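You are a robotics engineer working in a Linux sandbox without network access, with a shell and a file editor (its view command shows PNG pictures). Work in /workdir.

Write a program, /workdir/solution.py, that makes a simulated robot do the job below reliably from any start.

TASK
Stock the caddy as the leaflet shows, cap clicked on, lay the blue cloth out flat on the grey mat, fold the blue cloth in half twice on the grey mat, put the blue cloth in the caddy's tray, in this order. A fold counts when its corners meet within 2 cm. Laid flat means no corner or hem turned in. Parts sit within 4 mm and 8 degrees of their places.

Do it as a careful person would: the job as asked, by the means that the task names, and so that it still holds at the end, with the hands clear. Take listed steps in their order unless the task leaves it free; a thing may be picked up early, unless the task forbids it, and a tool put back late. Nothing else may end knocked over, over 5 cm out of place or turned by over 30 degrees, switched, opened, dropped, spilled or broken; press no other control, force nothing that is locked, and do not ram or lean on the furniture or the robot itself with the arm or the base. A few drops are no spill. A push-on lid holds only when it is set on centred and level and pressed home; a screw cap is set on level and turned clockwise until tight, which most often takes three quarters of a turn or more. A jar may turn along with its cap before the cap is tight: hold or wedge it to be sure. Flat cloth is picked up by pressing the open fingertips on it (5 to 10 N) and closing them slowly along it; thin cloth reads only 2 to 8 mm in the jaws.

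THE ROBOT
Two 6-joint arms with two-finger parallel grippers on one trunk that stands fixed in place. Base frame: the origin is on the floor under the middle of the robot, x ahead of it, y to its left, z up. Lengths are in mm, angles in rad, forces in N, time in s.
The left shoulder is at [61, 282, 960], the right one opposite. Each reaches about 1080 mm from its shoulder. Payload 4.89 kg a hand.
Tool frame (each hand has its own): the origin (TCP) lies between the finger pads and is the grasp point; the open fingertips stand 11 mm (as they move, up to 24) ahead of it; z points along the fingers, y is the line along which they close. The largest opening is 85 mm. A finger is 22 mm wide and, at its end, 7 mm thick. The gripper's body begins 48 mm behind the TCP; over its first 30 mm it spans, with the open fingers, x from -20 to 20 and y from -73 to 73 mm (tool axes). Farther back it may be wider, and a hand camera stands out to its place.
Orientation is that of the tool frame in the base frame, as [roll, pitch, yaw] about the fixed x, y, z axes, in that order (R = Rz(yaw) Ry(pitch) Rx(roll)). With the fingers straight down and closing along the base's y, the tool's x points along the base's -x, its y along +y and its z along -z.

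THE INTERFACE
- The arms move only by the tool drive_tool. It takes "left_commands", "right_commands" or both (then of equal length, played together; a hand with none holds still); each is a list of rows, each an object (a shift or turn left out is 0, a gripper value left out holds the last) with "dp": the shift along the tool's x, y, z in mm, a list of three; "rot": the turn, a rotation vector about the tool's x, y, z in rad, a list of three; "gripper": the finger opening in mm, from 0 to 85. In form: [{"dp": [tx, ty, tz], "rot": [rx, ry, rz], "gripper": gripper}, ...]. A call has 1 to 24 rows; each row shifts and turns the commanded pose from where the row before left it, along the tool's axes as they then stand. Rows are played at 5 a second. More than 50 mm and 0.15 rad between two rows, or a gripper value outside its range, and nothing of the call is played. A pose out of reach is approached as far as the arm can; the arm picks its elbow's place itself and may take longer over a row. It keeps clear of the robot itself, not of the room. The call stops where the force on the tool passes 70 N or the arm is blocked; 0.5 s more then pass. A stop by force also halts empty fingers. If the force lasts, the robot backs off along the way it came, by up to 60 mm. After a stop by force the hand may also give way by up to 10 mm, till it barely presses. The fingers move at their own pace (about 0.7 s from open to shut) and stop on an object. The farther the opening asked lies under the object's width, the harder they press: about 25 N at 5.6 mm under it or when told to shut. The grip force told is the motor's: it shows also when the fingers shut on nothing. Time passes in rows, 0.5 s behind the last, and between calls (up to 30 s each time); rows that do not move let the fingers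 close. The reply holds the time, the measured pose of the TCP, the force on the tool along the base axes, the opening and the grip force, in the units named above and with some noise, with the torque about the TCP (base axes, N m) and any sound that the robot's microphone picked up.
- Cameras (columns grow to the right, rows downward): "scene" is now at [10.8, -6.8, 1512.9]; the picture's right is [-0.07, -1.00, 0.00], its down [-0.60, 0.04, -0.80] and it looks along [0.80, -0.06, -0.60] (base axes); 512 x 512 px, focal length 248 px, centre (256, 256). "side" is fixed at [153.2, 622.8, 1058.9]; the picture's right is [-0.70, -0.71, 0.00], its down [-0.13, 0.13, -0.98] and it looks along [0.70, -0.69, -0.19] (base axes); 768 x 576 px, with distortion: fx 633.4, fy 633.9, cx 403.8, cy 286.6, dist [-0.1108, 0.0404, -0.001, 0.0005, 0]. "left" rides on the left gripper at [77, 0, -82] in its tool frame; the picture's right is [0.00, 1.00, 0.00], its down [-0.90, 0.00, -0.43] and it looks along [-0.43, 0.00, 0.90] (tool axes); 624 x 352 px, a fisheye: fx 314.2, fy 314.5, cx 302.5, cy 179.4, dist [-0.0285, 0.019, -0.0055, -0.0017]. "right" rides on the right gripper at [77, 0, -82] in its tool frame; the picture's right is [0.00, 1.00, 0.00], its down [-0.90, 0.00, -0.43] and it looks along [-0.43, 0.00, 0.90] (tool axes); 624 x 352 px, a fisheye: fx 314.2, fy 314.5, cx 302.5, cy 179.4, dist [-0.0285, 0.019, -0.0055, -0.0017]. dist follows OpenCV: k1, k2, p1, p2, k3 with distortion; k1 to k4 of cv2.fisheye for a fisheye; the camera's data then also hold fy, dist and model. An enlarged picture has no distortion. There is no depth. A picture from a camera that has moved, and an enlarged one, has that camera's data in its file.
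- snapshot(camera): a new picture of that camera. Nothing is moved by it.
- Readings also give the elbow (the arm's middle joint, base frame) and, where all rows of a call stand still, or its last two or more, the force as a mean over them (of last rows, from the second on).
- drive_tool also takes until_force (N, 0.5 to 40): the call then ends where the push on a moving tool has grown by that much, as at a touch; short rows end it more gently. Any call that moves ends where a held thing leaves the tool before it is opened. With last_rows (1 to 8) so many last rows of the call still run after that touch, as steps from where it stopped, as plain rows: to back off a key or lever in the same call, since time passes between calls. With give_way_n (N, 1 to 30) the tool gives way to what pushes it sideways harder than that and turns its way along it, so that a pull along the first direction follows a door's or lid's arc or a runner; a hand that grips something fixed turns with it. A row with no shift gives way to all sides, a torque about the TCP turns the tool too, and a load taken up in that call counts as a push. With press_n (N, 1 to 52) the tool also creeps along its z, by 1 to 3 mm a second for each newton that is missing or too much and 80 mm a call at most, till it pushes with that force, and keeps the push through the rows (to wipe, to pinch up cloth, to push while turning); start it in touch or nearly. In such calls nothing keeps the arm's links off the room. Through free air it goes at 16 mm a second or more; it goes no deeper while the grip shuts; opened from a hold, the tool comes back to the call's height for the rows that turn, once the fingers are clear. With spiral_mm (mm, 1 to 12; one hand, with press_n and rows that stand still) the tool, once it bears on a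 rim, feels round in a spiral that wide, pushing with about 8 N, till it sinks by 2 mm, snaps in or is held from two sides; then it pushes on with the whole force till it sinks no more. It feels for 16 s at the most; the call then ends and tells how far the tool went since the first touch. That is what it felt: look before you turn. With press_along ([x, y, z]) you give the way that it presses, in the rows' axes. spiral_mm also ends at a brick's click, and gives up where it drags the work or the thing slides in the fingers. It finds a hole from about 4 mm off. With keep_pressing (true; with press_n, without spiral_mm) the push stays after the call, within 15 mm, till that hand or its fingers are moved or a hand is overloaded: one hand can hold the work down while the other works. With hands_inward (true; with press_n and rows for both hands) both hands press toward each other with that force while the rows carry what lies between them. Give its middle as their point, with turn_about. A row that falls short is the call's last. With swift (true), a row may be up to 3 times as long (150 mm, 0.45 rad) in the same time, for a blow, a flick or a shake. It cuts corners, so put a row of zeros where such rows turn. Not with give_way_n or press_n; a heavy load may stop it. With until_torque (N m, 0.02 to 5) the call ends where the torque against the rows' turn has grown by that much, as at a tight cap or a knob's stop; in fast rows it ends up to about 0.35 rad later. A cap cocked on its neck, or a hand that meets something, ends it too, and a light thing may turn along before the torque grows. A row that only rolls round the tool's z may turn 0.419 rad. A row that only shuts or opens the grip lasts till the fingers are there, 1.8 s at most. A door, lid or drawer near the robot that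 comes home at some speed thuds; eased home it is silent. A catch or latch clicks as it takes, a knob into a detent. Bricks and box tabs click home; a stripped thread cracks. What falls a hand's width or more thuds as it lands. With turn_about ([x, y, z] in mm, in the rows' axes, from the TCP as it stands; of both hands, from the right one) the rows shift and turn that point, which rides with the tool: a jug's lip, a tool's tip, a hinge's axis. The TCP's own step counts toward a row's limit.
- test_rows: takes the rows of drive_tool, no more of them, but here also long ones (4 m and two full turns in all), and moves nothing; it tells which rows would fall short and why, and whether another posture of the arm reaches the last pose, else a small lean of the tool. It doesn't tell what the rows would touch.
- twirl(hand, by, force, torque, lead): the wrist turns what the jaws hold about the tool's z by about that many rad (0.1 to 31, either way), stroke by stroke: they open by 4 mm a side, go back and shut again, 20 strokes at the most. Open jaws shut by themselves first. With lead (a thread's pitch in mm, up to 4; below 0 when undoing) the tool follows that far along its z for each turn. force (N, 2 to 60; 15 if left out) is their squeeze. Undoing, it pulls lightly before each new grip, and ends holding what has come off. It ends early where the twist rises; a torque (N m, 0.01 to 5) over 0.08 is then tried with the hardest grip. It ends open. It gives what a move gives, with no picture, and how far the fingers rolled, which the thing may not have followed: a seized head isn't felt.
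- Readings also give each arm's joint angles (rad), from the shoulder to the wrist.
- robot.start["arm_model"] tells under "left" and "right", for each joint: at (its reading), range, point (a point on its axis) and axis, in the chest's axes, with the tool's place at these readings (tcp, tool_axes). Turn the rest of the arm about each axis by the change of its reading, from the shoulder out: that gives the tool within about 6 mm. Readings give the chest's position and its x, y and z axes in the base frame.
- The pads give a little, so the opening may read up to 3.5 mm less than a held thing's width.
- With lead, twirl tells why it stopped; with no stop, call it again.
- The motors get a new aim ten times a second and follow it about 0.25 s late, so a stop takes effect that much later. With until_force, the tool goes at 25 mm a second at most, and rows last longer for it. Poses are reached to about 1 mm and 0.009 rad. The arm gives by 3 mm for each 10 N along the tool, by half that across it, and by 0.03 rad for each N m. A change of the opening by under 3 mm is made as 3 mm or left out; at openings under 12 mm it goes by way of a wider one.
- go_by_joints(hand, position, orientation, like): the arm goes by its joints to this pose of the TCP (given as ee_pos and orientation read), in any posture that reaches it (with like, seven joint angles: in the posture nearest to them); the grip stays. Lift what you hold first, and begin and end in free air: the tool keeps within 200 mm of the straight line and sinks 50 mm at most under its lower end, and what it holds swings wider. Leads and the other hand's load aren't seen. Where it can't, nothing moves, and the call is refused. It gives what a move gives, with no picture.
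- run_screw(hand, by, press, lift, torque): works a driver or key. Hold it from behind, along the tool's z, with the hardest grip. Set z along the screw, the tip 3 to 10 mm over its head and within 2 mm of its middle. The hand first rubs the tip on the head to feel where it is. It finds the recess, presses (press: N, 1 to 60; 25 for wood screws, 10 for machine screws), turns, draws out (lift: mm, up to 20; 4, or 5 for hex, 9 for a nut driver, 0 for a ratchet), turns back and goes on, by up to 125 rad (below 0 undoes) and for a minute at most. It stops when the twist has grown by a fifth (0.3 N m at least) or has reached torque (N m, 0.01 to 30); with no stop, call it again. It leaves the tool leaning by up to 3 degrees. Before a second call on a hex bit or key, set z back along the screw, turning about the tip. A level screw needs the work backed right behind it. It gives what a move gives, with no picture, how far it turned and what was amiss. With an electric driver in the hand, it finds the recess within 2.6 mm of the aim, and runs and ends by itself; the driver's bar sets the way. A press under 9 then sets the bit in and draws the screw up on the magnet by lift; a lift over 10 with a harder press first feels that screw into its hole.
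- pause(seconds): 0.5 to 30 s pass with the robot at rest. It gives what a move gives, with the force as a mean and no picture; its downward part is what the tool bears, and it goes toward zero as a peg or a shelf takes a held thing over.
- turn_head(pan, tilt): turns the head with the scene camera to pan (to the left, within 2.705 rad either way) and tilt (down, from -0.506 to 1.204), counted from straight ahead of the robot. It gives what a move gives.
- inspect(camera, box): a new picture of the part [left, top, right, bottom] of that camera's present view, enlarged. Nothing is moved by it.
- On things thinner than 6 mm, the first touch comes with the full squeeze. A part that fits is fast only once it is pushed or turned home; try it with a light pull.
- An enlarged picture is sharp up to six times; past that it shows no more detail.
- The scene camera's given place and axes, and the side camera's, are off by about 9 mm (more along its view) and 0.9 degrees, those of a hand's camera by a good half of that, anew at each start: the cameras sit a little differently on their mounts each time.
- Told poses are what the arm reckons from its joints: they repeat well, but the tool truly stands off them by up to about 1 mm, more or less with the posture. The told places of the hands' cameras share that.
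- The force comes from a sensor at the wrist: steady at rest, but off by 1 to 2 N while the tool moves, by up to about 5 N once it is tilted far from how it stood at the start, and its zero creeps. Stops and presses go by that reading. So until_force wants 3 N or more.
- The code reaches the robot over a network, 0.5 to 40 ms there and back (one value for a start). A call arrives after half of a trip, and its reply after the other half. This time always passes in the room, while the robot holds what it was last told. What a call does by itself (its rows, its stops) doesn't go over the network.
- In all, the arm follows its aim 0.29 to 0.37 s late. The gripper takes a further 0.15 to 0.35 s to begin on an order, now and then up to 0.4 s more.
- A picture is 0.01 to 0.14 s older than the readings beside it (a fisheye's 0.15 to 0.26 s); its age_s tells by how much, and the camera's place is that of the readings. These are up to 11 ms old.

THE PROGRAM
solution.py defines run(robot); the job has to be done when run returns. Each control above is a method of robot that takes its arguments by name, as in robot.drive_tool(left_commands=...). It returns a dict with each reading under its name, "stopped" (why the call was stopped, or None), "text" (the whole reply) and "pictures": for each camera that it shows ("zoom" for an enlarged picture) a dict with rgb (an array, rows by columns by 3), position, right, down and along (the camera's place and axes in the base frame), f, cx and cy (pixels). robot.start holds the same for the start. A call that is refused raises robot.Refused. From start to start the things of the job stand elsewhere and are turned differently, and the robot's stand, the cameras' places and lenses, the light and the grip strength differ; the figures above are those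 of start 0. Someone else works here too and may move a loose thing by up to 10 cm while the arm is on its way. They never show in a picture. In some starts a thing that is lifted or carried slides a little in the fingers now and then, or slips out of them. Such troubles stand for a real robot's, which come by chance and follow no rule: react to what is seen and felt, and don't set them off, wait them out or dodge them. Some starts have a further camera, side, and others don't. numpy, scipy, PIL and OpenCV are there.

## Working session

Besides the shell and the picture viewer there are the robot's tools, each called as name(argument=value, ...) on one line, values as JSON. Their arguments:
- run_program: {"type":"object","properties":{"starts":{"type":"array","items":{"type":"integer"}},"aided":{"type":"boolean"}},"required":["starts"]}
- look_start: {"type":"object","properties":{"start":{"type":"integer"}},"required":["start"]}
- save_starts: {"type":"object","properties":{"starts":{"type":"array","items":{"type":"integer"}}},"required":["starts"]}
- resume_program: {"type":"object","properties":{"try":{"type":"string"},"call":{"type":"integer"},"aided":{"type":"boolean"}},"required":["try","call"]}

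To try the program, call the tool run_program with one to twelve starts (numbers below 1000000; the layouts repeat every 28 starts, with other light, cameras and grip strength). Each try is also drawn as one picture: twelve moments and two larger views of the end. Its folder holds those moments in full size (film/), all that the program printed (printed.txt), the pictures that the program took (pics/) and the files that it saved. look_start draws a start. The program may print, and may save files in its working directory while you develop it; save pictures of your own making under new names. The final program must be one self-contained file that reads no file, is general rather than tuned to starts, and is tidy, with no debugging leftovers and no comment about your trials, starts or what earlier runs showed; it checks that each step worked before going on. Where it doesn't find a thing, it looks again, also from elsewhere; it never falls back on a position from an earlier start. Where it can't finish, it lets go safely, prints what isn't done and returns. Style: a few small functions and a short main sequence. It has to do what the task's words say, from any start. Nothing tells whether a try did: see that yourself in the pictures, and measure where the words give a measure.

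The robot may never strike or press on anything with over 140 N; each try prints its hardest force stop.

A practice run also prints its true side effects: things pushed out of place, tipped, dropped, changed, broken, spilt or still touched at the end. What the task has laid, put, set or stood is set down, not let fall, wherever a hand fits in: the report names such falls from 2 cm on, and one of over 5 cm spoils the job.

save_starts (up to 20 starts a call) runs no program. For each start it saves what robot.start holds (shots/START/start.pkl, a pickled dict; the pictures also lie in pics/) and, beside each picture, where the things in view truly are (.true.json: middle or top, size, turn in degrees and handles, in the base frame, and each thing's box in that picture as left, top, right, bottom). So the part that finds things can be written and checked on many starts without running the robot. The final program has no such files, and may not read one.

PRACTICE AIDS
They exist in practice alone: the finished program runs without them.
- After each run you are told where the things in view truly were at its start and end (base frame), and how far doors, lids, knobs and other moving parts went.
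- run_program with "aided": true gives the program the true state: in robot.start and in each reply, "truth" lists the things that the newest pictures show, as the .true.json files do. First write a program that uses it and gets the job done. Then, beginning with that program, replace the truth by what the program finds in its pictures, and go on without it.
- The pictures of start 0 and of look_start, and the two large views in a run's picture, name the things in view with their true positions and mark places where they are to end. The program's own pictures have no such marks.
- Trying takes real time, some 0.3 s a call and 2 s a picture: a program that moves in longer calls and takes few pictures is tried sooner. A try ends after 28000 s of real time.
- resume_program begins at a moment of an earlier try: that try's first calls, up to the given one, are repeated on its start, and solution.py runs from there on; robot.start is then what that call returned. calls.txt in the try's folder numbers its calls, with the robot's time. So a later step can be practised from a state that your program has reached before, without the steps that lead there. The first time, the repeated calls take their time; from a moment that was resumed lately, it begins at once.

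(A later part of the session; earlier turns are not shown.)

```bash
cd /workdir; cat src/60_stock* src/70_see*
```

```text
# ---------------------------------------------------------------- stocking the caddy

Hold = namedtuple("Hold", "hand part lie")      # a part in a hand, and its lie in the tool's frame
YAWS = np.arange(-10, 11) * np.pi / 12
LEANS = (0, 0.3, 0.55, 0.8, 1.0, -0.3, -0.55, -0.8, -1.0)


def hand_boxes(opening):
    """One half (y > 0) of the gripper and its camera, as low and high corners in the tool's frame."""
    w = opening / 2
    return np.array([[-11, w, 8, 11, w + 9, 24], [-12, w, -14, 12, w + 17, 8], [-20, w, -48, 20, 45 + 0.7 * w, -14],
                     [-20, 0, -90, 20, 76, -46], [-42, 0, -260, 42, 42, -85], [40, 0, -125, 100, 35, -75],
                     [-52, 0, -125, 0, 30, -78]]).reshape(-1, 2, 3)


def lowest_points(pose, opening):
    """The height of the lowest point of each of the hand's boxes."""
    up = pose.R[2] * [1, -np.sign(pose.R[2, 1]), 1]
    return pose.p[2] + (hand_boxes(opening) * up).min(1).sum(-1)


def clearance(pose, opening, balls):
    """How far the hand stays from some balls as it comes straight down to a pose."""
    if not len(balls):
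        return np.inf
    balls, boxes = np.asarray(balls), hand_boxes(opening)
    local = (balls[:, :3] - pose.p - UP * np.arange(0, 81, 20)[:, None, None]) @ pose.R
    local[..., 1] = abs(local[..., 1])
    outside = np.maximum(boxes[:, 0] - local[..., None, :], local[..., None, :] - boxes[:, 1]).clip(0)
    return (np.linalg.norm(outside, axis=-1) - balls[:, 3:]).min()


def roomiest(room, hand, part, choices):
    """Of (pose, cost) choices for handling a part, the one in reach that keeps best clear of things."""
    opening, best, least = part.width + 18, None, np.inf
    hard = room.balls(but=part) + room.walls
    for pose, cost in choices:
        hover = Pose(at_height(pose.p, max(room.level + HOVER, pose.p[2] + 60)), pose.R)
        if cost - 25 > least or min(slack(hand, pose), slack(hand, hover)) < 0 or abs(yaw_of(pose.R)) > 2.65:
            continue
        free = min(clearance(pose, opening, hard), lowest_points(pose, opening)[2:].min() - room.level - 5)
        cost -= min(free, 15) + min(clearance(pose, opening, room.heap), 10)
        if free > 3 and cost < least:
            best, least = pose, cost
    return best


def plan_grasp(rig, room, hand, part, leans):
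    """A pose for taking a part; the leans are counted from the part's axis."""
    lie = room.lies[part]
    frame = turn(UP * angle_of(lie.axis)) @ turn([0, np.arccos(min(1, lie.axis[2])), 0])
    point, choices = lie.foot + lie.axis * part.hold_at, []
    for lean in leans:
        for yaw in YAWS if stands(lie) else (0, np.pi):
            R = frame @ facing_down(yaw, lean)
            pose = Pose(point - 8 * R[:, 2], R)
            sunk = room.level_at(point) + 2.5 - lowest_points(pose, part.width + 18)[0]
            twist = abs(yaw_of(R) - yaw_of(rig.pose(hand).R))
            if sunk < 18:
                choices.append((raised(pose, max(sunk, 0)), 8 * abs(lean) + 3 * (lean < 0) + 2 * twist))
    return roomiest(room, hand, part, choices)


def upright_poses(hold, foot, yaws):
    """Poses of the hand that stand the held part on a point."""
    across = np.array([0.0, 1.0, 0.0])
    R = np.array([np.cross(across, hold.lie.axis), across, hold.lie.axis])
    return [Pose(foot - turn(UP * yaw) @ R @ hold.lie.foot, turn(UP * yaw) @ R) for yaw in yaws]


def close_look(rig, room, hand, part):
    """Finds a part, and its neighbours, with the camera of the hand that hovers over it."""
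    lie, wide = room.lies[part], rig.look(hand)
    near = lie.foot + lie.axis * part.hold_at
    for other, place in list(room.lies.items()):
        if other is not part and stands(place) and np.linalg.norm(place.foot - lie.foot) < 200:
            if not spot(room, other, wide, place.foot, 6):
                spot(room, other, wide, place.foot, 110, needed=0.6)
    view = rig.look(hand, at=grid(near, 65, 65))
    return any(spot(room, part, seen, near, reach, lying=True) for seen, reach in ((view, 12), (view, 50), (wide, 150)))


def take(rig, room, hand, part, leans):
    """Grips a part; returns the hold, or None if the part has to be looked for again."""
    opening, hover = part.width + 18, None
    rest(rig, *(other for other in HANDS if other != hand))
    for _ in range(4):
        grasp = plan_grasp(rig, room, hand, part, leans)
        if grasp is None:
            return None
        last, hover = hover, Pose(at_height(grasp.p, room.level + HOVER), grasp.R)
        if last and np.linalg.norm(last.p - hover.p) < 12 and np.allclose(last.R, hover.R, atol=0.3):
            break
        rig.move(hand, *rig.over(hand, hover, hover.p[2]), grip=opening, exact=True)
        if not close_look(rig, room, hand, part):
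            return None
    else:
        return None
    trace("grasp", hand, part.name, grasp.p, yaw_of(grasp.R), grasp.R[2])
    rig.move(hand, hover, exact=True)
    if rig.move(hand, grasp, step=5, until_force=8, exact=True):
        rig.grip([hand], 0)
        if 0.65 * part.width < rig.width(hand) < part.width + 3:
            now, lie = rig.pose(hand), room.lies.pop(part)
            return Hold(hand, part, Lie((lie.foot - now.p) @ now.R * [1, 0, 1], unit(lie.axis @ now.R * [1, 0, 1])))
    let_go(rig, room, hand, opening)
    return None


def let_go(rig, room, hand, opening):
    rig.grip([hand], opening)
    now = rig.pose(hand)
    rig.move(hand, raised(now, 30), Pose(at_height(now.p, max(room.level + HOVER, now.p[2] + 60)), now.R),
             step=20, exact=True)


def holding(rig, hold):
    return rig.width(hold.hand) > 0.6 * hold.part.width and "left the tool" not in str(rig.reading["stopped"])


def lie_at(hold, pose):
    return Lie(pose.p + pose.R @ hold.lie.foot, pose.R @ hold.lie.axis)


def has_slid(rig, room, hold):
    """Tells whether a look shows the part shifted in the fingers; it is then taken to hang well lower.
    The white cap doesn't show against the tray, and a part is taken anew twice at the most."""
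    if hold.part is CAP or room.slid.count(hold.part) > 1:
        return False
    if shows_at(hold.part, rig.look(hold.hand), lie_at(hold, rig.pose(hold.hand))):
        return False
    room.slid.append(hold.part)
    hold.lie.foot[:] -= 25 * hold.lie.axis
    return True


def lowest_way(room, hold, pose):
    """A pose, raised till the held part and the hand are clear of the table and of what stands on it."""
    things = np.array(room.balls() + room.heap)
    own = np.array(hold.part.balls(lie_at(hold, pose)))
    least = room.level + 10 - min((own[:, 2] - own[:, 3]).min(), lowest_points(pose, hold.part.width).min())
    for dz in np.arange(max(least, 0), 200, 5):
        gaps = np.linalg.norm(own[:, None, :3] + UP * dz - things[:, :3], axis=-1) - own[:, 3:] - things[:, 3]
        if gaps.min() > 10 and clearance(raised(pose, dz), hold.part.width, things) > 4:
            break
    return raised(pose, dz)


def carry(rig, room, hold, *goals):
    """Carries a part through poses, no higher than the things on the way need; tells whether it is still held."""
    stops = [rig.pose(hold.hand), *goals]
    way = [lowest_way(room, hold, between(a, b, t)) for a, b in zip(stops, stops[1:])
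           for t in np.linspace(0, 1, 2 + int(np.linalg.norm(b.p - a.p) / 20 + abs(yaw_of(b.R) - yaw_of(a.R)) / 0.3))]
    heights = ndimage.maximum_filter1d([pose.p[2] for pose in way], 3)
    rig.move(hold.hand, *(Pose(at_height(pose.p, z), pose.R) for pose, z in zip(way, heights)), step=22, exact=True)
    return holding(rig, hold)


def lower(rig, hold, goal, force):
    """Lowers the held part till it touches; tells how far over the goal that was, or None if it is lost."""
    rig.move(hold.hand, Pose(at_height(goal.p, rig.pose(hold.hand).p[2]), goal.R), exact=True)
    if holding(rig, hold):
        rig.move(hold.hand, raised(goal, -40), step=5, until_force=force)
    return rig.pose(hold.hand).p[2] - goal.p[2] if holding(rig, hold) else None


def free_spot(room):
    """A place on the mat that both hands reach, well away from the other parts."""
    spots = [placed(room.mat, (dx, dy, 0)) for dx in (-40, -120, 20) for dy in (20, -70, 110)]
    things = np.array([ball[:3] for ball in room.balls() + room.heap])
    return max(spots, key=lambda p: min(100, np.linalg.norm((things - p)[:, :2], axis=1).min()))


def set_down(rig, room, hold, goal):
    """Carries the held part to a pose and lets go; tells whether it got there."""
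    arrived = carry(rig, room, hold, goal) and lower(rig, hold, goal, 4) is not None
    trace("stand", arrived, rig.pose(hold.hand).p - goal.p)
    room.lies[hold.part] = lie_at(hold, goal)
    let_go(rig, room, hold.hand, hold.part.width + 18)
    return arrived


def stand_on_mat(rig, room, hold):
    yaw = yaw_of(rig.pose(hold.hand).R)
    choices = [(pose, abs(yaw_of(pose.R) - yaw) - min(0, slack(hold.hand, pose))) for pose in upright_poses(hold, free_spot(room), YAWS)]
    return set_down(rig, room, hold, roomiest(room, hold.hand, hold.part, choices) or min(choices, key=lambda c: c[1])[0])


def swing_round(rig, room, hold):
    """Lays a fallen part that points away from the robot on the mat, turned so that it can be stood up."""
    now = rig.pose(hold.hand)
    swing = np.copysign(2.3, yaw_of(now.R)) - yaw_of(now.R)
    return set_down(rig, room, hold, Pose(at_height(free_spot(room), now.p[2]), turn(UP * swing) @ now.R))


def measure_socket(rig, room, part):
    """Measures with the empty right hand's camera where a part has to go: its socket's rim or, for the cap, the cleaner."""
    for _ in range(3):
        foot = room.home(part).foot
        pose = Pose(at_height(foot, room.level + HOVER + 15), facing_down(room.caddy.angle + np.pi / 2))
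        rest(rig, "left")
        rig.move("right", *rig.over("right", pose, pose.p[2]), grip=70, exact=True)
        view = rig.look("right", at=[foot + UP * z + dxy for z in (0, 100) for dxy in grid(0, 35, 35)])
        if part is CAP:
            lie, score = find_standing(CLEANER, view, room.home(CLEANER).foot, 12)
            centre = room.caddy.centre + lie.foot - room.home(CLEANER).foot
        else:
            centre, score = climb(lambda at, margin: rims_match(view, at, room.caddy.angle, margin, [part.socket]),
                                  room.caddy.centre, ((15, 1.5, 2.0), (1.5, 0.25, 0.8)))
        trace("socket", part.name, centre, score)
        if score > (0.35 if part is CAP else 0.55):
            room.caddy = Place(centre, room.caddy.angle)
            return True
        survey_caddy(rig, room)
    return False


def follow_caddy(rig, room):
    """Tells whether the right hand's camera shows the caddy clearly elsewhere, and if so notes its new place."""
    view = rig.look("right")
    caddy, score = fit_caddy(view, room.caddy, 120)
    old = outline_match(view, room.caddy.centre[None], room.caddy.angle, 6)[0]
    trace("follow", caddy, score, old)
    moved = score > max(0.45, old + 0.2)
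    if moved:
        room.caddy = caddy
    return moved


def push_home(rig, hold, goal):
    """Lowers a part into its socket, or the cap onto the cleaner, feeling for the way in if need be."""
    cap, hand, rig.sounds = hold.part is CAP, hold.hand, ""
    gap = lower(rig, hold, goal, 8)
    trace("gap", gap)
    if gap is not None and gap > (6 if cap else 14) and not rig.heard_click():
        rig.drive({hand: [{}, {}]}, press_n=9, spiral_mm=5)
        gap = rig.pose(hand).p[2] - goal.p[2] if holding(rig, hold) else None
        trace("gap after spiral", gap)
    inside = gap is not None and abs(gap) <= 14
    if not (inside and cap):
        return inside
    for force in (20, 30):
        if not rig.heard_click():
            rig.move(hand, raised(rig.pose(hand), -force), step=2, until_force=force)
    rig.move(hand, raised(rig.pose(hand), goal.p[2] - rig.pose(hand).p[2]), step=2, until_force=10)
    return rig.heard_click()


def seat(rig, room, hold):
    """Takes the held part to its place in the caddy, with a look at it before the tray and before its socket.
    Where that fails, it goes back on the mat."""
    for _ in range(3):
        foot, yaws = room.home(hold.part).foot, [room.caddy.angle + np.pi / 2]
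        goal, = upright_poses(hold, foot, yaws)
        stops = placed(room.caddy, [(40, TRAY_SIDE / 2 + 50, 0), (SOCKETS[hold.part.socket] - [70, 0, RIM])])
        if any(not carry(rig, room, hold, *upright_poses(hold, stop, yaws)) or has_slid(rig, room, hold) for stop in stops):
            break
        if not follow_caddy(rig, room):
            if carry(rig, room, hold, goal) and push_home(rig, hold, goal):
                dragged = at_height(rig.pose(hold.hand).p - goal.p, 0)
                room.caddy = Place(room.caddy.centre + dragged, room.caddy.angle)
                let_go(rig, room, hold.hand, hold.part.width + 14)
                return True
            break
    if holding(rig, hold):
        stand_on_mat(rig, room, hold)
    else:
        let_go(rig, room, hold.hand, hold.part.width + 14)
    return False


def is_home(rig, room, part):
    """Tells whether the head sees a part standing in its place; before that is denied, the caddy is looked for anew."""
    rest(rig, *HANDS)
    for _ in range(2):
        foot = room.home(part).foot
        view = rig.look("scene", at=grid(foot + 40 * UP, 150, 150))
        score = match(part, view, grid(foot, 6, 1).reshape(-1, 3), UP, 1.5, hidden=RIM * (part is not CAP)).max()
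        trace("home", part.name, score)
        if score > 0.3:
            return True
        survey_caddy(rig, room)
    return False


def fetch(rig, room, part):
    """Moves a part, or else the nearest one that is in its way, to the middle of the mat."""
    foot = room.lies[part].foot
    distances = {other: np.linalg.norm(lie.foot - foot) for other, lie in room.lies.items()}
    for mover in sorted((other for other in distances if distances[other] < 150), key=distances.get):
        slanted = [lean for lean in LEANS if abs(lean) >= mover.lean and (lean > -1 or mover is not CAP)]
        for leans, put in ((slanted, stand_on_mat), ([np.pi / 2], swing_round))[:2 - stands(room.lies[mover])]:
            for hand in HANDS if room.lies[mover].foot[1] > 0 else HANDS[::-1]:
                if plan_grasp(rig, room, hand, mover, leans):
                    hold = take(rig, room, hand, mover, leans)
                    return hold is not None and put(rig, room, hold)
    return False


def stock_part(rig, room, part):
    """Brings one part to its place; what the right hand can't take as it stands goes by way of the mat.
    The cap counts only with its click."""
    for _ in range(14):
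        lie, fetched = room.lies.get(part), False
        if lie and stands(lie) and plan_grasp(rig, room, "right", part, [part.lean]):
            hold = measure_socket(rig, room, part) and take(rig, room, "right", part, [part.lean])
            if hold and (seat(rig, room, hold) or part is not CAP) and is_home(rig, room, part):
                return room.seated.append(part)
        elif lie:
            fetched = fetch(rig, room, part)
        if not fetched:
            survey_caddy(rig, room)
            survey(rig, room)
    raise Trouble("the " + part.name + " is not in its place")


def stock_caddy(rig, room):
    survey_caddy(rig, room)
    survey(rig, room)
    for part in LEAFLET_ORDER:
        stock_part(rig, room, part)
# ---------------------------------------------------------------- seeing the cloth

CLOTH_SIDE = 295.0
Corner = namedtuple("Corner", "p inward angle index")


def cloth_outline(view, centre, reach):
    """The cloth's outline on the table, counterclockwise, as points 2 mm apart; None if it doesn't show."""
    points = grid(centre + UP * 2, reach, 1.0)
    mask = ~opened(~largest(opened(painted("blue", view.sample(points)) > 0.5, 3)), 7)
    if mask.sum() < 400:
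        return None
    ring = max(cv2.findContours(mask.astype(np.uint8), cv2.RETR_EXTERNAL, cv2.CHAIN_APPROX_NONE)[0], key=len)[:, 0]
    ring = ndimage.gaussian_filter1d(points[ring[:, 1], ring[:, 0]], 1.5, axis=0, mode="wrap") - UP * 2
    ring = ring[::1 if area_of(ring) > 0 else -1]
    run = np.r_[0, np.cumsum(np.linalg.norm(np.diff(ring, axis=0), axis=1))]
    return np.column_stack([np.interp(np.arange(0, run[-1], 2.0), run, values) for values in ring.T])


def cloth_along(view, centre, direction, half):
    """How much of a strip through a point is cloth, for each mm along a direction."""
    points = centre + UP * 2 + grid(0 * UP, half, 1.0) @ turn(UP * angle_of(direction)).T
    return np.mean(painted("blue", view.sample(points)) > 0.5, 1)


def area_of(outline):
    return np.cross(outline, np.roll(outline, -1, 0))[:, 2].sum() / 2


def corners_of(outline, widest=2.2, arm=14):
    """The places where an outline turns sharply outward."""
    before, after = (unit(np.roll(outline, k, 0) - outline + 1e-9) for k in (arm, -arm))
    angles = np.arctan2(np.cross(after, before)[:, 2], np.sum(after * before, 1)) % (2 * np.pi)
    sharp = (angles == ndimage.minimum_filter1d(angles, 2 * arm + 1, mode="wrap")) & (angles < widest)
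    return [Corner(outline[i], unit(before[i] + after[i]), angles[i], i) for i in np.flatnonzero(sharp)]


def see_cloth(rig, room, hands=HANDS):
    """The cloth's whole outline, seen from the head with the free hands out of the way."""
    def look_at(centre):
        rest(rig, *hands)
        outline = cloth_outline(rig.look("scene", at=grid(centre, 270, 270)), centre, 270)
        if outline is not None:
            room.cloth = at_height((outline.min(0) + outline.max(0)) / 2, room.level)
        return outline if outline is not None and abs(outline - centre).max() < 262 else None

    for _ in range(2):
        outline = look_at(room.cloth)
        if outline is not None:
            return outline
    for view, patch, reach in sightings(rig, room, room.cloth):
        outline = cloth_outline(view, patch, reach)
        if outline is not None:
            look_at(outline.mean(0))
            outline = look_at(room.cloth)
        if outline is not None:
            return outline
    raise Trouble("the cloth is not found")


def free_hems(outline, corner):
    """The whole hems that an outline shows next to a point, the likeliest first; each is a corner for either hand."""
    hems = []
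    corners = corners_of(outline, 2.45) if corner is not None else []
    for a in corners:
        for b in corners:
            length, off = np.linalg.norm(b.p - a.p), min(np.linalg.norm(c.p - corner) for c in (a, b))
            if 0.75 < length / CLOTH_SIDE < 1.08 and off < 45:
                between_them = np.roll(outline, -a.index, 0)[:(b.index - a.index) % len(outline)]
                bulge = np.cross(between_them - a.p, unit(b.p - a.p))[:, 2]
                fault = max(bulge.max(), -0.5 * bulge.min()) + 0.3 * abs(length - CLOTH_SIDE) + \
                    25 * (abs(a.angle - np.pi / 2) + abs(b.angle - np.pi / 2))
                trace("hem", a.p[:2], b.p[:2], length, a.angle, b.angle, bulge.min(), bulge.max(), fault)
                hems.append((fault, {"right": a, "left": b}))
    return [hem for fault, hem in sorted(hems, key=lambda hem: hem[0]) if fault < 75]


def quad_of(outline, direction):
    """The four-sided figure that fits an outline: its corners, and for each how far the outline strays from it there.
    They come as far left, near left, near right and far right, looking in a direction, or to the right of it along a strip."""
    box = cv2.boxPoints(cv2.minAreaRect(outline[:, :2].astype(np.float32)))
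    quad = np.array([at_height(p, outline[0, 2]) for p in box])
    quad = quad[::1 if area_of(quad) > 0 else -1]
    quad = np.roll(quad, -np.argmax(unit(quad - np.roll(quad, -1, 0)) @ heading(direction)), 0)
    quad = np.roll(quad, int(sides_of(quad)[0] < 0.65 * sides_of(quad)[1]), 0)
    for _ in range(2):
        hems = unit(np.roll(quad, -1, 0) - quad)
        depth = np.cross(hems[:, None], outline - quad[:, None])[..., 2]
        nearest = np.argmin(depth, 0)
        lines = [cv2.fitLine(outline[nearest == k, :2].astype(np.float32), cv2.DIST_L1, 0, 0.01, 0.01)[:, 0]
                 if np.sum(nearest == k) > 9 else np.r_[hems[k, :2], quad[k, :2]] for k in range(4)]
        for k, (a, b) in enumerate(zip(np.roll(lines, 1, 0), lines)):
            quad[k, :2] = a[2:] + a[:2] * np.linalg.lstsq(np.c_[a[:2], -b[:2]], b[2:] - a[2:], rcond=None)[0][0]
    distances = np.linalg.norm(outline - quad[:, None], axis=-1)
    strays = [max(distances[k].min(), abs(depth.min(0))[np.argmin(distances, 0) == k].max(initial=0)) for k in range(4)]
    return quad, np.array(strays)


def sides_of(quad):
    return np.linalg.norm(np.roll(quad, -1, 0) - quad, axis=1)


def axes_of(quad):
    """The directions ahead and to the left in a four-sided figure."""
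    ahead = unit(quad[0] - quad[1] + quad[3] - quad[2])
    return ahead, np.cross(UP, ahead)


def past_edge(room, p):
    """How far a point lies in from the table's edge."""
    return (p - room.edge.centre) @ heading(room.edge.angle)


def deviation(rig, room, layers):
    """How far, seen from above, the cloth is at each corner from the rectangle that so many layers make; and those corners."""
    rest(rig, "left")
    rig.move("right", *rig.over("right", camera_over("right", room.cloth, 530 - 35 * layers, [0.0]), room.level + 250), grip=85)
    rig.drive({"right": [{}]})
    outline = cloth_outline(rig.look("right", at=grid(room.cloth, 200, 200)), room.cloth, 200)
    if outline is None:
        return np.full(4, np.inf), None
    quad, strays = quad_of(outline, room.edge.angle)
    trace("gaps", layers, area_of(outline) * layers / CLOTH_SIDE ** 2, sides_of(quad), strays)
    sides = [CLOTH_SIDE / (2 if layers == 4 else 1), CLOTH_SIDE / min(layers, 2)] * 2
    return np.maximum(0.7 * abs(sides_of(quad) - sides), strays), quad


def on_mat(room, points):
    return abs((points - room.mat.centre) @ turn(UP * room.mat.angle))[:, :2].max() < MAT_SIDE / 2 - 3
```

```bash
cd /workdir; cat src/75_cloth* src/77_edge* src/80_fold* src/90_main*
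```

```text
# ---------------------------------------------------------------- handling the cloth

# A pinch is a point for the fingertips, a yaw and a sway (the level direction and angle by which the fingers
# are swung). The cloth's ridge between the jaws runs along heading(yaw).
Pinch = namedtuple("Pinch", "p yaw sway", defaults=[0 * UP])
OUTWARD = {hand: -SIDE[hand] * np.pi / 2 for hand in HANDS}     # yaws of hands side by side, with their cameras apart


def tips_at(pinch, opening=0, lean=0.0, sway=0 * UP):
    R = turn(np.cross(pinch.sway + sway, UP)) @ facing_down(pinch.yaw, lean)
    return Pose(pinch.p + UP * (abs(R[2, :2]) @ [11, opening / 2 + 7]) - tip_ahead(opening) * R[:, 2], R)


def pinch_pose(room, hand, pinch, opening=30):
    """The hand's pose with its fingertips on the table at a pinch; None if that is out of reach or hemmed in."""
    for lean in sorted(np.linspace(-0.4, 0.4, 9), key=abs):
        pose = tips_at(pinch._replace(p=at_height(pinch.p, room.level_at(pinch.p))), opening, lean)
        if slack(hand, raised(pose, 70)) > 3:
            free = past_edge(room, pinch.p) > 16 and clearance(pose, opening, room.balls() + room.walls) > 3
            return pose if free and abs(pinch.yaw) < 2.65 else None
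    return None


def carrying_pose(hand, pinch):
    """The hand's pose with its fingertips at a pinch in the air, leaning outward as far as the reach needs."""
    outward = unit(at_height(pinch.p - [60, 420 * SIDE[hand], 0], 0))
    poses = [tips_at(pinch, sway=lean * outward) for lean in np.arange(0, 1.0, 0.05)]
    return next((pose for pose in poses if slack(hand, pose) > 8), poses[-1])


def tip_of(rig, hand):
    pose = rig.pose(hand)
    return pose.p + tip_ahead(0) * pose.R[:, 2]


def span_of(rig):
    return np.linalg.norm((tip_of(rig, "left") - tip_of(rig, "right"))[:2])


def turned(rig, pinches, middle, swing=0.0, sway=1.0):
    """Pinches as far apart as the hands now are, round a new middle, turned by an angle and with part of their sway."""
    R, half = turn(UP * swing), at_height(tip_of(rig, "left") - tip_of(rig, "right"), 0) / 2
    return {hand: Pinch(middle + SIDE[hand] * R @ half, pinch.yaw + swing, sway * R @ pinch.sway) for hand, pinch in pinches.items()}


def shift_row(rig, hand, shift, **more):
    return {"dp": (rig.pose(hand).R.T @ shift).tolist(), **more}


def lift(rig, hands, height, step=20):
    """Takes hands straight up, as far as they reach."""
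    poses = {hand: raised(rig.pose(hand), height) for hand in hands}
    for hand, pose in poses.items():
        if slack(hand, pose) < 8:
            poses[hand] = carrying_pose(hand, Pinch(tip_of(rig, hand) + UP * height, yaw_of(pose.R)))
    return rig.follow(poses, step=step)


def hover(rig, room, pinches):
    """Brings the hands over their pinches; returns what each hand's camera sees round its pinch, or None."""
    poses = {hand: pinch_pose(room, hand, pinch) for hand, pinch in pinches.items()}
    if None in poses.values():
        return None
    ways = {hand: rig.over(hand, raised(pose, 70), room.level + HOVER) for hand, pose in poses.items()}
    if not rig.follow(*({hand: way[min(k, len(way) - 1)] for hand, way in ways.items()} for k in range(3)), grip=70, step=48):
        return None
    rig.drive({hand: [{}] for hand in pinches})
    return {hand: rig.look(hand, at=grid(pinch.p, 55, 55)) for hand, pinch in pinches.items()}


def touch_down(rig, room, pinches, opening, force):
    """Sets the fingertips on the cloth at pinches; tells whether they got there."""
    poses = {hand: pinch_pose(room, hand, pinch, opening) for hand, pinch in pinches.items()}
    return (None not in poses.values()
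            and rig.follow({hand: raised(pose, 45) for hand, pose in poses.items()}, grip=opening, exact=True)
            and rig.follow({hand: raised(pose, 6) for hand, pose in poses.items()}, step=12)
            and rig.drive({hand: [{}] * 9 for hand in poses}, press_n=force))


def holds_cloth(rig, *hands):
    return all(1.0 < rig.width(hand) < 16 for hand in hands) and "left the tool" not in str(rig.reading["stopped"])


def pinch_up(rig, room, pinches):
    """Presses the open fingertips on the cloth and closes them slowly, a second time where a hand has missed;
    tells whether both hands hold it."""
    hands = list(pinches)
    for opening in (30, 36):
        if not touch_down(rig, room, {hand: pinches[hand] for hand in hands}, opening, 7):
            return False
        rig.drive({hand: [{"gripper": float(g)} for g in (*range(opening - 6, 4, -6), 0, 0)] for hand in hands}, press_n=7)
        rig.drive({hand: [{}] * 6 for hand in hands}, press_n=2)
        trace("pinch", {hand: (rig.width(hand), rig.squeeze(hand)) for hand in hands})
        firm = 0.93 * max(map(rig.squeeze, HANDS))
        hands = [hand for hand in hands if not holds_cloth(rig, hand) or rig.width(hand) < 1.8 and rig.squeeze(hand) < firm]
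        if not hands:
            return True
    return holds_cloth(rig, *pinches)


def sweep(rig, *stops, step=20, **options):
    """Moves the pinching hands through stops, each a pinch for each hand; tells whether they still hold the cloth."""
    there = rig.follow(*({hand: carrying_pose(hand, pinch) for hand, pinch in stop.items()} for stop in stops),
                       step=step, **options)
    return there and holds_cloth(rig, *stops[0])


def laying_way(room, end, travel, length, brush=None, landing=((1, 18), (14, 4))):
    """The way of a held edge that wipes the hanging hem back, lays the cloth down and drags it on till over an end.
    The hem is wiped over the table's edge, or else brushed along the top for a given way. The edge comes down
    backward, so that the flap outside the jaws is brushed outward."""
    if brush is None:
        back = next(back for back in range(0, 900, 4) if within(room.table, end - travel * back) < -40)
        wipe = (back, length + 15), (back, length - 35)
    else:
        wipe = (length + brush, length + 10), (length, length - 16)
    return [at_height(end - travel * back, room.level + height) for back, height in (*wipe, (30, 36), (0, 26), *landing)]


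def lift_off(rig, room, hands):
    lift(rig, hands, 45, step=15)
    lift(rig, hands, max(5, room.level + HOVER - min(rig.pose(hand).p[2] for hand in hands)), step=30)


def release(rig, room, hands, drag=0 * UP):
    """Opens the hands pressed on the cloth, which smooths out their pinches, drags it taut and takes them up."""
    rig.drive({hand: [{}] * 7 for hand in hands}, press_n=5)
    rig.drive({hand: [shift_row(rig, hand, drag / 9, gripper=opening) for opening in (10, 14, 18, 22, 26, 30, 34, 34, 34)] + [{}] * 2
               for hand in hands}, press_n=5)
    lift_off(rig, room, hands)


def give_up(rig, room, hands):
    """Lets down on the mat whatever of the cloth the hands still hold."""
    holders = [hand for hand in hands if 1.0 < rig.width(hand) < 16]
    trace("pinch", "give up", holders)
    if holders and max(tip_of(rig, hand)[2] for hand in holders) > room.level + 60:
        rest(rig, *(hand for hand in hands if hand not in holders))
        room.cloth = placed(room.mat, (-30, 30, 0))
        way = laying_way(room, room.cloth - [0, 110, 0], -heading(np.pi / 2), 300, 0)
        offsets = {hand: at_height(tip_of(rig, hand) - np.mean([tip_of(rig, h) for h in holders], 0), 0) for hand in holders}
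        sweep(rig, *({hand: Pinch(p + offsets[hand], yaw_of(rig.pose(hand).R), 0.4 * heading(OUTWARD[hand])) for hand in holders}
                     for p in way))
    if holders:
        release(rig, room, holders)
    lift_off(rig, room, [hand for hand in hands if rig.pose(hand).p[2] < room.level + HOVER - 10] or hands)
# ---------------------------------------------------------------- gripping the cloth at the table's edge

OVERHANG = 21.0                                 # of a side that is to be gripped, past the table's edge
INSET = 18.0                                    # of the fingers from a hem's ends
TILT = 1.25                                     # of the fingers from the vertical


def slide(rig, room, pinches, opening, start, end, swing):
    """Presses the fingertips on the cloth and slides it, so that a point goes from a start to an end, turning it."""
    views = hover(rig, room, pinches)
    there = views and all(cloth_along(views[hand], pinch.p, heading(pinch.yaw), 12).min() > 0.9 for hand, pinch in pinches.items())
    if there and touch_down(rig, room, pinches, opening, 4):
        poses = {hand: rig.pose(hand) for hand in pinches}
        turns = [(t, turn(UP * swing * t)) for t in np.linspace(0, 1, 4 + int(6 * abs(swing)))[1:]]
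        rig.follow(*({hand: Pose(start + t * (end - start) + R @ (pose.p - start), R @ pose.R) for hand, pose in poses.items()}
                     for t, R in turns), step=16, press_n=4)
        room.cloth = end + turn(UP * swing) @ (room.cloth - start)
    lift_off(rig, room, list(pinches))


def slide_to_edge(rig, room, quad, layers):
    """Slides the cloth till its near side hangs a little over the table's edge. A single layer can only be pulled."""
    ahead, left = axes_of(quad)
    near, far, angle = quad[1:3].mean(0), quad[::3].mean(0), angle_of(ahead)
    if layers == 1:
        angle = angle_of(quad[1] - quad[2]) - np.pi / 2
        depths = np.where(past_edge(room, quad[1:3]) < -OVERHANG - 6, 200, 46)
        pinches = {hand: Pinch(corner + depth * ahead - 35 * SIDE[hand] * left, OUTWARD[hand] + angle)
                   for hand, corner, depth in zip(HANDS, quad[1:3], depths)}
    elif layers == 2:
        depth = max(46, 20 - past_edge(room, near))
        pinches = {"left": Pinch(near + depth * ahead, angle, 0.25 * ahead), "right": Pinch(far - 40 * ahead, angle + 2.37)}
    else:
        near, pinches = near - 4 * ahead, {"right": Pinch(near + 70 * ahead, angle)}
    end = placed(room.mat, (0, 15 if layers < 4 else -50, 0))
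    end = end - heading(room.edge.angle) * (past_edge(room, end) + OVERHANG)
    slide(rig, room, pinches, 85 * (layers == 4), near, end, wrap(room.edge.angle - angle))


def hem_poses(tips, ahead, tilt, lean, opening=0):
    """The hands' poses with their jaws across the cloth's edge, the fingers swung ahead by a tilt and inward by a lean.
    The rear fingertips stand as far ahead with any opening."""
    axes = {hand: tipped(facing_down(OUTWARD[hand] + angle_of(ahead), lean), tilt, ahead) for hand in tips}
    return {hand: Pose(tips[hand] + opening / 2 * np.cos(tilt) * ahead - tip_ahead(opening) * R[:, 2], R) for hand, R in axes.items()}


def work_jaws(rig, tips, ahead, tilt, lean, openings):
    """Takes the jaws through openings while the rear fingertips keep their places."""
    poses = [hem_poses(tips, ahead, tilt, lean, opening) for opening in openings]
    rig.drive({hand: [{**row_between(a[hand], b[hand]), "gripper": float(opening)}
                      for a, b, opening in zip(poses, poses[1:], openings[1:])] + [{}] * 4 for hand in tips})


def grip_hem(rig, tips, ahead, lean, layers):
    """Takes the overhanging layers by their faces, with one finger of each hand under them; tells whether all hold."""
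    at = hem_poses(tips, ahead, TILT, lean, 68)
    before = {hand: Pose(pose.p - 28 * ahead, pose.R) for hand, pose in at.items()}
    above = {hand: raised(pose, 140) for hand, pose in before.items()}
    if rig.follow(above, before, grip=68, exact=True) and rig.follow(at, step=12, exact=True):
        work_jaws(rig, tips, ahead, TILT, lean, (68, 56, 44, 32, 20, 8, 0))
        trace("pinch", {hand: (rig.width(hand), rig.squeeze(hand)) for hand in tips})
        if all(0.5 + 0.55 * layers < rig.width(hand) < 2.4 + layers for hand in tips):
            return True
        work_jaws(rig, tips, ahead, TILT, lean, (0, 20, 44, 68))
    rig.follow(before, above)
    return False


def take_at_edge(rig, room, layers, lean=0.0):
    """Slides the cloth over the table's edge and grips it there: next to its corners, or a packet in the middle.
    Returns the cloth's corners and the fingertips' places, or None."""
    for least, most in [(12, 30), (12, 33)] + [(10, 42)] * (2 + layers):
        outline = see_cloth(rig, room)
        quad, strays = quad_of(outline, room.edge.angle)
        overhang = -past_edge(room, quad[1:3] if layers < 4 else quad[1:3].mean(0))
        trace("pinch overhang", past_edge(room, quad), sides_of(quad))
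        if not 0.76 < layers * area_of(outline) / CLOTH_SIDE ** 2 < 1.3:
            break
        if overhang.min() < least or overhang.max() > most or not on_mat(room, quad[::3]):
            slide_to_edge(rig, room, quad, layers)
            continue
        ahead, left = axes_of(quad)
        insets = INSET + 1.4 * np.maximum(strays - 16, 0) * (layers == 1)
        points = {"left": quad[1] - insets[1] * left, "right": quad[2] + insets[2] * left}
        points = points if layers < 4 else {"right": quad[1:3].mean(0)}
        tips = {hand: p - (past_edge(room, p) + 4.5) * ahead + 3 * UP for hand, p in points.items()}
        if grip_hem(rig, tips, ahead, lean, layers):
            return quad, tips
    return None


def peeled(tips, ahead, height):
    """The way on which a gripped side is lifted till the cloth hangs from it."""
    return [({hand: tip + height * (0.5 * (1 - np.cos(t * np.pi / 2)) * ahead + t * UP) for hand, tip in tips.items()}, ahead, TILT * (1 - t))
            for t in np.linspace(0, 1, 7)[1:]]


def lay_hem(rig, room, way, lean=0.0):
    """Carries a gripped side along a way (of fingertips' places, headings and tilts) and lets it fall flat at its end;
    tells whether it was held that far."""
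    hands = list(way[0][0])
    if not (rig.follow(*(hem_poses(*stop, lean) for stop in way), step=14) and holds_cloth(rig, *hands)):
        give_up(rig, room, hands)
        return False
    work_jaws(rig, *way[-1], lean, (0, 12, 24, 36, 48)[:3 + len(hands)])
    lift_off(rig, room, hands)
    return True
# ---------------------------------------------------------------- folding the cloth

def fold(rig, room, layers):
    """Turns the cloth's near half over like a page; tells whether it has come out neatly on the mat.
    On a strip the right hand goes as the left, which has the loose corners."""
    lean = 0.25 * (layers - 1)
    taken = take_at_edge(rig, room, layers, lean)
    if taken is None:
        return False
    (quad, tips), ways = taken, {}
    ahead, left = axes_of(quad)
    for hand, far in zip(HANDS, quad[::3]):
        way = far - (INSET * SIDE[hand] + 2 * (layers - 1)) * left + 5 * layers * UP - tips[hand]
        length = past_edge(room, far) + past_edge(room, quad[1:3]).mean() + (7 if layers == 1 else 4)
        ways[hand] = ways["left"] if ways and layers > 1 else way + (length - way @ ahead) * ahead
    arc = [({hand: tips[hand] + (1 - np.cos(t)) / 2 * way + 0.36 * np.sin(t) * (way @ ahead) * UP for hand, way in ways.items()},
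            ahead, TILT * max(0, 1 - t / 2)) for t in np.linspace(0, np.pi, 13)[1:]]
    room.cloth = quad[::3].mean(0) - CLOTH_SIDE / 4 * ahead
    if not lay_hem(rig, room, arc, lean):
        return False
    errors, quad = deviation(rig, room, 2 * layers)
    return errors.max() < 12 + 2 * layers and on_mat(room, quad)


def tray_way(room):
    """The way of the packet's crease in over the tray's left wall."""
    return [({"right": placed(room.caddy, (-5, y, z))}, heading(room.caddy.angle - np.pi / 2), 0)
            for y, z in ((190, 160), (135, 143), (90, 132), (45, 98), (-15, 45), (-48, FLOOR + 7))]


def put_in_tray(rig, room):
    """Lifts the packet by its crease and lays it in the tray; tells whether it lies there neatly."""
    survey_caddy(rig, room)
    taken = take_at_edge(rig, room, 4)
    if taken is None:
        return False
    quad, tips = taken
    rig.follow(*(hem_poses(*stop, 0) for stop in peeled(tips, axes_of(quad)[0], 165) + tray_way(room)[:1]), step=14)
    follow_caddy(rig, room)
    room.cloth = room.caddy.centre
    if not lay_hem(rig, room, tray_way(room)):
        return False
    errors, quad = deviation(rig, room, 4)
    return errors.max() < 16 and abs((quad - room.caddy.centre) @ turn(UP * room.caddy.angle)).max() < TRAY_SIDE / 2
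# ---------------------------------------------------------------- the job

def stow_cloth(rig, room):
    """Lays the cloth flat, folds it twice and puts it in the tray; begins anew where a step comes out badly."""
    for _ in range(4):
        lay_flat(rig, room)
        if fold(rig, room, 1) and fold(rig, room, 2) and put_in_tray(rig, room):
            return
    raise Trouble("the cloth doesn't stay neatly folded")


def check_caddy(rig, room):
    """Looks once more at each part in its place; the cap stands for the cleaner under it."""
    for part in LEAFLET_ORDER[1:]:
        if not is_home(rig, room, part):
            raise Trouble("the " + part.name + " is not seen in its place")


def withdraw(rig):
    """Sets down whatever the hands still hold, and takes them clear."""
    for hand in HANDS:
        if rig.squeeze(hand) > 5 and rig.width(hand) > 1:
            rig.move(hand, raised(rig.pose(hand), -350), step=5, until_force=5)
            rig.grip([hand], min(85, rig.width(hand) + 20))
    rest(rig, *HANDS)


def run(robot):
    rig = Rig(Spy(robot))
    steps = [("stocking the caddy", stock_caddy),
             ("laying out, folding and stowing the cloth", stow_cloth),
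             ("the last check of the parts", check_caddy)]
    try:
        room = get_bearings(rig)
        while steps:
            steps[0][1](rig, room)
            steps.pop(0)
    except (Trouble, robot.Refused) as trouble:
        print(f"Stopped: {trouble}. Not done:", "; ".join(name for name, _ in steps))
    withdraw(rig)
```

```bash
cd /workdir; cat src/78_flat*; cat dev/sum.py dev/gaps.py; ls runs | tail -30; ls runs/089* | head -40; nproc
```

```text
# ---------------------------------------------------------------- laying the cloth flat

def shift_of(view, corner):
    """How far a corner of the cloth lies from where it was seen, by a close view; None if it is no longer there."""
    outline = cloth_outline(view, corner.p, 60)
    if outline is None:
        return None
    near = outline[np.linalg.norm(outline - corner.p, axis=1) < 25]
    depth = (near - corner.p) @ corner.inward
    trace("corner", corner.p[:2], len(near) and near[np.argmin(depth)] - corner.p)
    if not len(near) or depth.min() < -20:
        return None
    return near[depth < depth.min() + 1].mean(0) - corner.p


def pinch_corners(rig, room, corners, pinches):
    """Pinches the cloth with both hands, if a close look shows that the corners next to them have not moved."""
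    views = hover(rig, room, pinches)
    shifts = {hand: views and shift_of(views[hand], corner) for hand, corner in corners.items()}
    if any(shift is None for shift in shifts.values()):
        return False
    return pinch_up(rig, room, {hand: pinch._replace(p=pinch.p + np.clip(shifts.get(hand, 0), -4, 4)) for hand, pinch in pinches.items()})


def hem_grips(outline, reach=130):
    """The outline's tips, the likeliest true corner first, each with two points just inside the edge that runs
    from it: one next to it and one further on."""
    hull, middle = cv2.convexHull(outline[:, :2].astype(np.float32)), outline.mean(0)
    grips = []
    for tip in corners_of(outline, 2.6):
        for way in (1, -1):
            ring = np.roll(outline, -tip.index, 0)[::way]
            far = np.argmax(np.linalg.norm(ring - tip.p, axis=1) > reach)
            if 8 < far < len(ring) - 9:
                points = [ring[k] + 12 * np.cross(UP, way * unit(ring[k + 8] - ring[k - 8])) for k in (11, far)]
                fault = 40 * tip.angle - np.linalg.norm(tip.p - middle) + np.mean([within(hull, p) for p in ring[:far + 8]])
                grips.append((fault, tip, *points, way))
    return [grip[1:] for grip in sorted(grips, key=lambda grip: grip[0])]


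def stretch(rig, most):
    """Draws the hands apart till the cloth is taut between them."""
    way = unit(tip_of(rig, "left") - tip_of(rig, "right")) * (most - span_of(rig)) / 2
    rig.follow({hand: Pose(rig.pose(hand).p + SIDE[hand] * way, rig.pose(hand).R) for hand in HANDS}, step=1.8, until_force=3)
    trace("stretch", span_of(rig), most)
    rig.drive({hand: [shift_row(rig, hand, -1.5 * SIDE[hand] * unit(way))] for hand in HANDS})


def draw_out(rig, pinches, swing, stops, sway):
    """Lifts the pinched cloth, turns it by an angle, stretches it and lays it down along stops, the hands
    keeping a part of their sway; tells whether they still hold it."""
    if not lift(rig, HANDS, 170):
        return False
    start, end = at_height(tip_of(rig, "left") + tip_of(rig, "right"), 2 * stops[0][2]) / 2, stops[0]
    way = [turned(rig, pinches, start + t * (end - start) + 25 * UP, t * swing, 1 + t * (sway - 1)) for t in (0.25, 0.5, 0.75, 1)]
    if not sweep(rig, *way):
        return False
    stretch(rig, CLOTH_SIDE - 28)
    return sweep(rig, *(turned(rig, way[-1], p) for p in stops))


def bring_back(rig, room, outline):
    """Picks the cloth up with whichever hand gets at it, and lets it down on the mat."""
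    middle = outline.mean(0)
    for p in [middle, *(middle + 0.7 * (outline[::20] - middle))]:
        for hand in HANDS if p[1] > 0 else HANDS[::-1]:
            pinches = {hand: Pinch(p, 0.0)}
            if within(outline[:, :2].astype(np.float32), p) > 12 and pinch_pose(room, hand, pinches[hand]):
                if hover(rig, room, pinches) and pinch_up(rig, room, pinches):
                    lift(rig, [hand], CLOTH_SIDE)
                return give_up(rig, room, [hand])


def open_out(rig, room, outline):
    """Lifts the cloth by a corner and by one of its hems, so that the other hem hangs free, and lays it down with
    that hem to one side. Returns where the corner was laid, or None."""
    for tip, corner, edge, way in hem_grips(outline):
        left, right = sorted((corner, edge), key=lambda p: -p[1])
        hand, angle = "left" if corner is left else "right", angle_of(left - right) - np.pi / 2
        yaws = {h: np.clip(OUTWARD[h] + angle, -2.6, 2.6) for h in HANDS}
        pinches = {h: Pinch(p, yaws[h], 0.4 * heading(yaws[h])) for h, p in zip(HANDS, (left, right))}
        if all(pinch_pose(room, *item) for item in pinches.items()) and \
                all(np.linalg.norm(tip.p - p) > 45 for p in room.tried):
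            break
    else:
        room.tried = []
        return bring_back(rig, room, outline)
    room.tried.append(tip.p)
    if pinch_corners(rig, room, {hand: tip}, pinches):
        final, away = room.mat.angle - SIDE[hand] * 0.12, way * SIDE[hand] < 0
        travel = heading(final) * (1 if away else -1)
        room.cloth = placed(room.mat, (-45, 38, 0))
        stops = laying_way(room, room.cloth + 115 * travel, travel, CLOTH_SIDE - 20, None if away else 50)
        if draw_out(rig, pinches, final - angle, stops, 1):
            room.tried, laid = [], at_height(tip_of(rig, hand), room.level)
            release(rig, room, HANDS, 26 * travel)
            return laid + 26 * travel + turn(UP * (final - angle)) @ (tip.p - corner)
    return give_up(rig, room, HANDS)


def corner_pinches(hem):
    """Pinches next to a hem's corners, their ridges along it; where one hand stands behind the other, both lean ahead."""
    along = unit(hem["left"].p - hem["right"].p)
    yaws = {hand: OUTWARD[hand] + wrap(angle_of(along) - np.pi / 2) for hand in HANDS}
    return {hand: Pinch(corner.p - 18 * SIDE[hand] * along + 24 * np.cross(UP, along),
                        yaws[hand] if abs(yaws[hand]) < 2.3 else wrap(yaws[hand] + np.pi), 0.5 * along[0] * along)
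            for hand, corner in hem.items()}


def spread(rig, room, hem):
    """Lifts the cloth by the corners of a hem and draws it over the table's edge onto the mat, that hem leading."""
    pinches = corner_pinches(hem)
    if pinch_corners(rig, room, hem, pinches):
        travel, swing = heading(room.mat.angle), wrap(room.mat.angle + np.pi / 2 - angle_of(hem["left"].p - hem["right"].p))
        room.cloth = placed(room.mat, (-36, 26, 0))
        if draw_out(rig, pinches, swing, laying_way(room, room.cloth + travel * (CLOTH_SIDE / 2 - 48), travel, CLOTH_SIDE - 40), 0):
            return release(rig, room, HANDS, 38 * travel)
    give_up(rig, room, HANDS)


def lay_over(rig, room):
    """Takes the open cloth by its near hem and draws it over the table's edge onto the mat, the other side up."""
    taken = take_at_edge(rig, room, 1)
    if taken is None:
        return False
    tips, ahead, room.cloth = taken[1], heading(room.edge.angle), placed(room.mat, (-36, 26, 0))
    middle = (tips["left"] + tips["right"]) / 2
    way = laying_way(room, room.cloth + (CLOTH_SIDE / 2 - 22) * ahead, ahead, CLOTH_SIDE - 20, landing=[(0, 5)])
    way = [({hand: p + tip - middle for hand, tip in tips.items()}, ahead, 0.12) for p in way]
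    return lay_hem(rig, room, peeled(tips, ahead, CLOTH_SIDE) + way)


def brush_corners(rig, room, quad, depths):
    """Brushes dog-ears of given depths outward, with the fingertips just over the cloth."""
    for k in np.flatnonzero(depths):
        hand, outward, reach = HANDS[k // 2], unit(quad[k] - quad.mean(0)), max(48, 2 * depths[k] + 20)
        pinches = {hand: Pinch(quad[k] - reach * outward, OUTWARD[hand])}
        rest(rig, HANDS[1 - k // 2])
        if pinch_pose(room, hand, Pinch(quad[k] - 12 * outward, OUTWARD[hand]), 0) and hover(rig, room, pinches):
            if touch_down(rig, room, pinches, 0, 3):
                rig.drive({hand: [shift_row(rig, hand, 3.5 * UP), {}, {}]})
                rig.drive({hand: [shift_row(rig, hand, 3.4 * outward)] * int(3 + reach / 3.4)})
            lift_off(rig, room, [hand])


def lies_flat(rig, room, allowed):
    """Tells whether the cloth lies square on the mat, once its dog-ears have been brushed out."""
    errors, quad = deviation(rig, room, 1)
    if 6.5 < errors.max() < 40:
        brush_corners(rig, room, quad, errors * (errors > 6.5))
        errors, quad = deviation(rig, room, 1)
    return errors.max() < allowed and on_mat(room, quad)


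def open_hems(outline, quad, strays):
    """The hems of a cloth that lies open, the one with the neatest corners first; of equal ones, a side hem."""
    corners = []
    for p in quad:
        inward = unit(quad.mean(0) - p)
        depth = (outline - p) @ inward
        corners.append(Corner(outline[depth < depth.min() + 1].mean(0), inward, np.pi / 2, np.argmin(depth)))
    faults = np.maximum(strays, 5) + np.roll(np.maximum(strays, 5), -1) + 3 * unit(np.roll(quad, -1, 0) - quad)[:, 1]
    return [{"right": corners[k], "left": corners[(k + 1) % 4]} for k in np.argsort(faults)]


def within_reach(room, hem):
    return (unit(hem["left"].p - hem["right"].p)[1] > -0.35
            and all(pinch_pose(room, *item) for item in corner_pinches(hem).items()))


def lay_flat(rig, room):
    """Works on the cloth till it lies open and square on the mat, with no corner or hem turned in.
    Where a move changes nothing, or spreading it doesn't straighten its near hem, another move is tried."""
    laid, last, stuck, spreads, share, allowed = None, 0, 0, 0, 0, 7
    for _ in range(30):
        outline = see_cloth(rig, room)
        quad, strays = quad_of(outline, room.edge.angle)
        trace("state", area_of(outline) / CLOTH_SIDE ** 2, sides_of(quad), strays)
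        before, share = share, area_of(outline) / CLOTH_SIDE ** 2
        stuck, last = (stuck + 1) * int(abs(quad - last).max() < 6), quad
        if laid is not None and abs(share - before) < 0.04:
            room.tried.append(laid)
        near_hem_is_fit = sides_of(quad)[1] > 0.93 * CLOTH_SIDE and strays[1:3].max() < (40 if spreads else 16)
        if share > 0.8 and near_hem_is_fit and (spreads or not stuck):
            brush_corners(rig, room, quad, strays * (strays >= 16) * [0, 1, 1, 0])
            if lay_over(rig, room):
                if lies_flat(rig, room, allowed):
                    return
                last, allowed = 0, min(allowed + 0.7, 11)
            spreads = 0
            continue
        hems = open_hems(outline, quad, strays) if share > 0.8 else free_hems(outline, laid)
        hems = [hem for hem in hems if within_reach(room, hem) and spreads < 4][max(stuck - 1, 0):]
        spreads = (spreads + 1) * (share > 0.8 and bool(hems))
        laid = spread(rig, room, hems[0]) if hems else open_out(rig, room, outline)
    raise Trouble("the cloth doesn't lie flat")
"""python3 dev/sum.py RUN : per start, the checks from above beside the truth"""
import sys,glob,re,os,itertools,numpy as np
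for d in sorted(glob.glob(f'/workdir/runs/{sys.argv[1]}_*')):
    T=None; out=[]; states=0; slips=0; tilt={}
    for l in open(d+'/log.txt'):
        if l.startswith('      T blue'): T=eval(l[l.index('[['):])
        elif l.startswith('      T ') and 'caddy' not in l and 'mat' not in l:
            t=eval(l[l.index('[['):]); tilt[l.split()[1]]=t[1] if len(t)>1 else None
        elif 'left the tool' in l: slips+=1
        elif l.startswith('## state'): states+=1
        elif l.startswith('## gaps'):
            n=int(l.split()[2]); a=[np.array([float(x) for x in s.split()]) for s in re.findall(r'\[([^\]]*)\]',l)]
            want=np.array([295/(2 if n==4 else 1),295/min(n,2)]*2); dev=max(.7*abs(a[0]-want).max(),a[1].max()); s=f'{n}:{dev:.0f}'
            if T:
                c=np.array(T[1]); g=sorted(np.linalg.norm(p-q) for p,q in itertools.combinations(c,2))
                s+=f'/{T[2]}' if n==1 else f'/{g[1] if n==2 else g[-1]:.0f}'
            out.append(s)
    print(os.path.basename(d)[9:],'rounds',states,'slips',slips,*out,'tilt',[v for k,v in tilt.items() if k!='leaflet'])
"""python3 dev/gaps.py RUN... : offsets of the true corners after each fold (layer order by where they were when flat)"""
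import sys,glob,re,os,numpy as np
f=lambda v:'('+','.join(f'{x:3.0f}' for x in v)+')'
for d in sorted(sum((glob.glob(f'/workdir/runs/{r}_*') for r in sys.argv[1:]),[])):
    T=None; out=''; order=None; oh=''
    for l in open(d+'/log.txt'):
        if l.startswith('      T blue'): T=eval(l[l.index('[['):])
        elif l.startswith('## pinch overhang'):
            a=[float(x) for x in re.findall(r'\[([^\]]*)\]',l)[0].split()]; oh=f'oh{-a[1]:.0f},{-a[2]:.0f}'
        elif l.startswith('## gaps') and T:
            n=int(l.split()[2]); c=np.array(T[1])
            if n==1:
                m=c.mean(0); order=[int(np.argmax((c-m)[:,:2]@v)) for v in ((1,1),(-1,1),(-1,-1),(1,-1))]; out=''
            elif order:
                FL,NL,NR,FR=c[order]
                out+=f' | {oh} L{f(NL-FL)} R{f(NR-FR)}' if n==2 else f' | {oh} nr{f(NR-FR)} nl{f(NL-FR)} fl{f(FL-FR)}'
    print(os.path.basename(d).replace('_start',':'),out)
087_start282
087_start285
087_start296
087_start298
088_start104
088_start106
088_start111
088_start115
088_start120
088_start266
088_start400
088_start401
088_start402
088_start403
088_start404
088_start405
089_start106
089_start115
089_start120
089_start266
089_start400
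089_start404
089_start406
089_start407
089_start408
089_start409
089_start410
089_start411
090_start409
091_start407
runs/089_start106:
calls.txt
film
film.png
log.txt
pics
printed.txt
solution.py

runs/089_start115:
calls.txt
film
film.png
log.txt
pics
printed.txt
solution.py

runs/089_start120:
calls.txt
film
film.png
log.txt
pics
printed.txt
solution.py

runs/089_start266:
calls.txt
film
film.png
log.txt
pics
printed.txt
solution.py

runs/089_start400:
calls.txt
film
film.png
2
```

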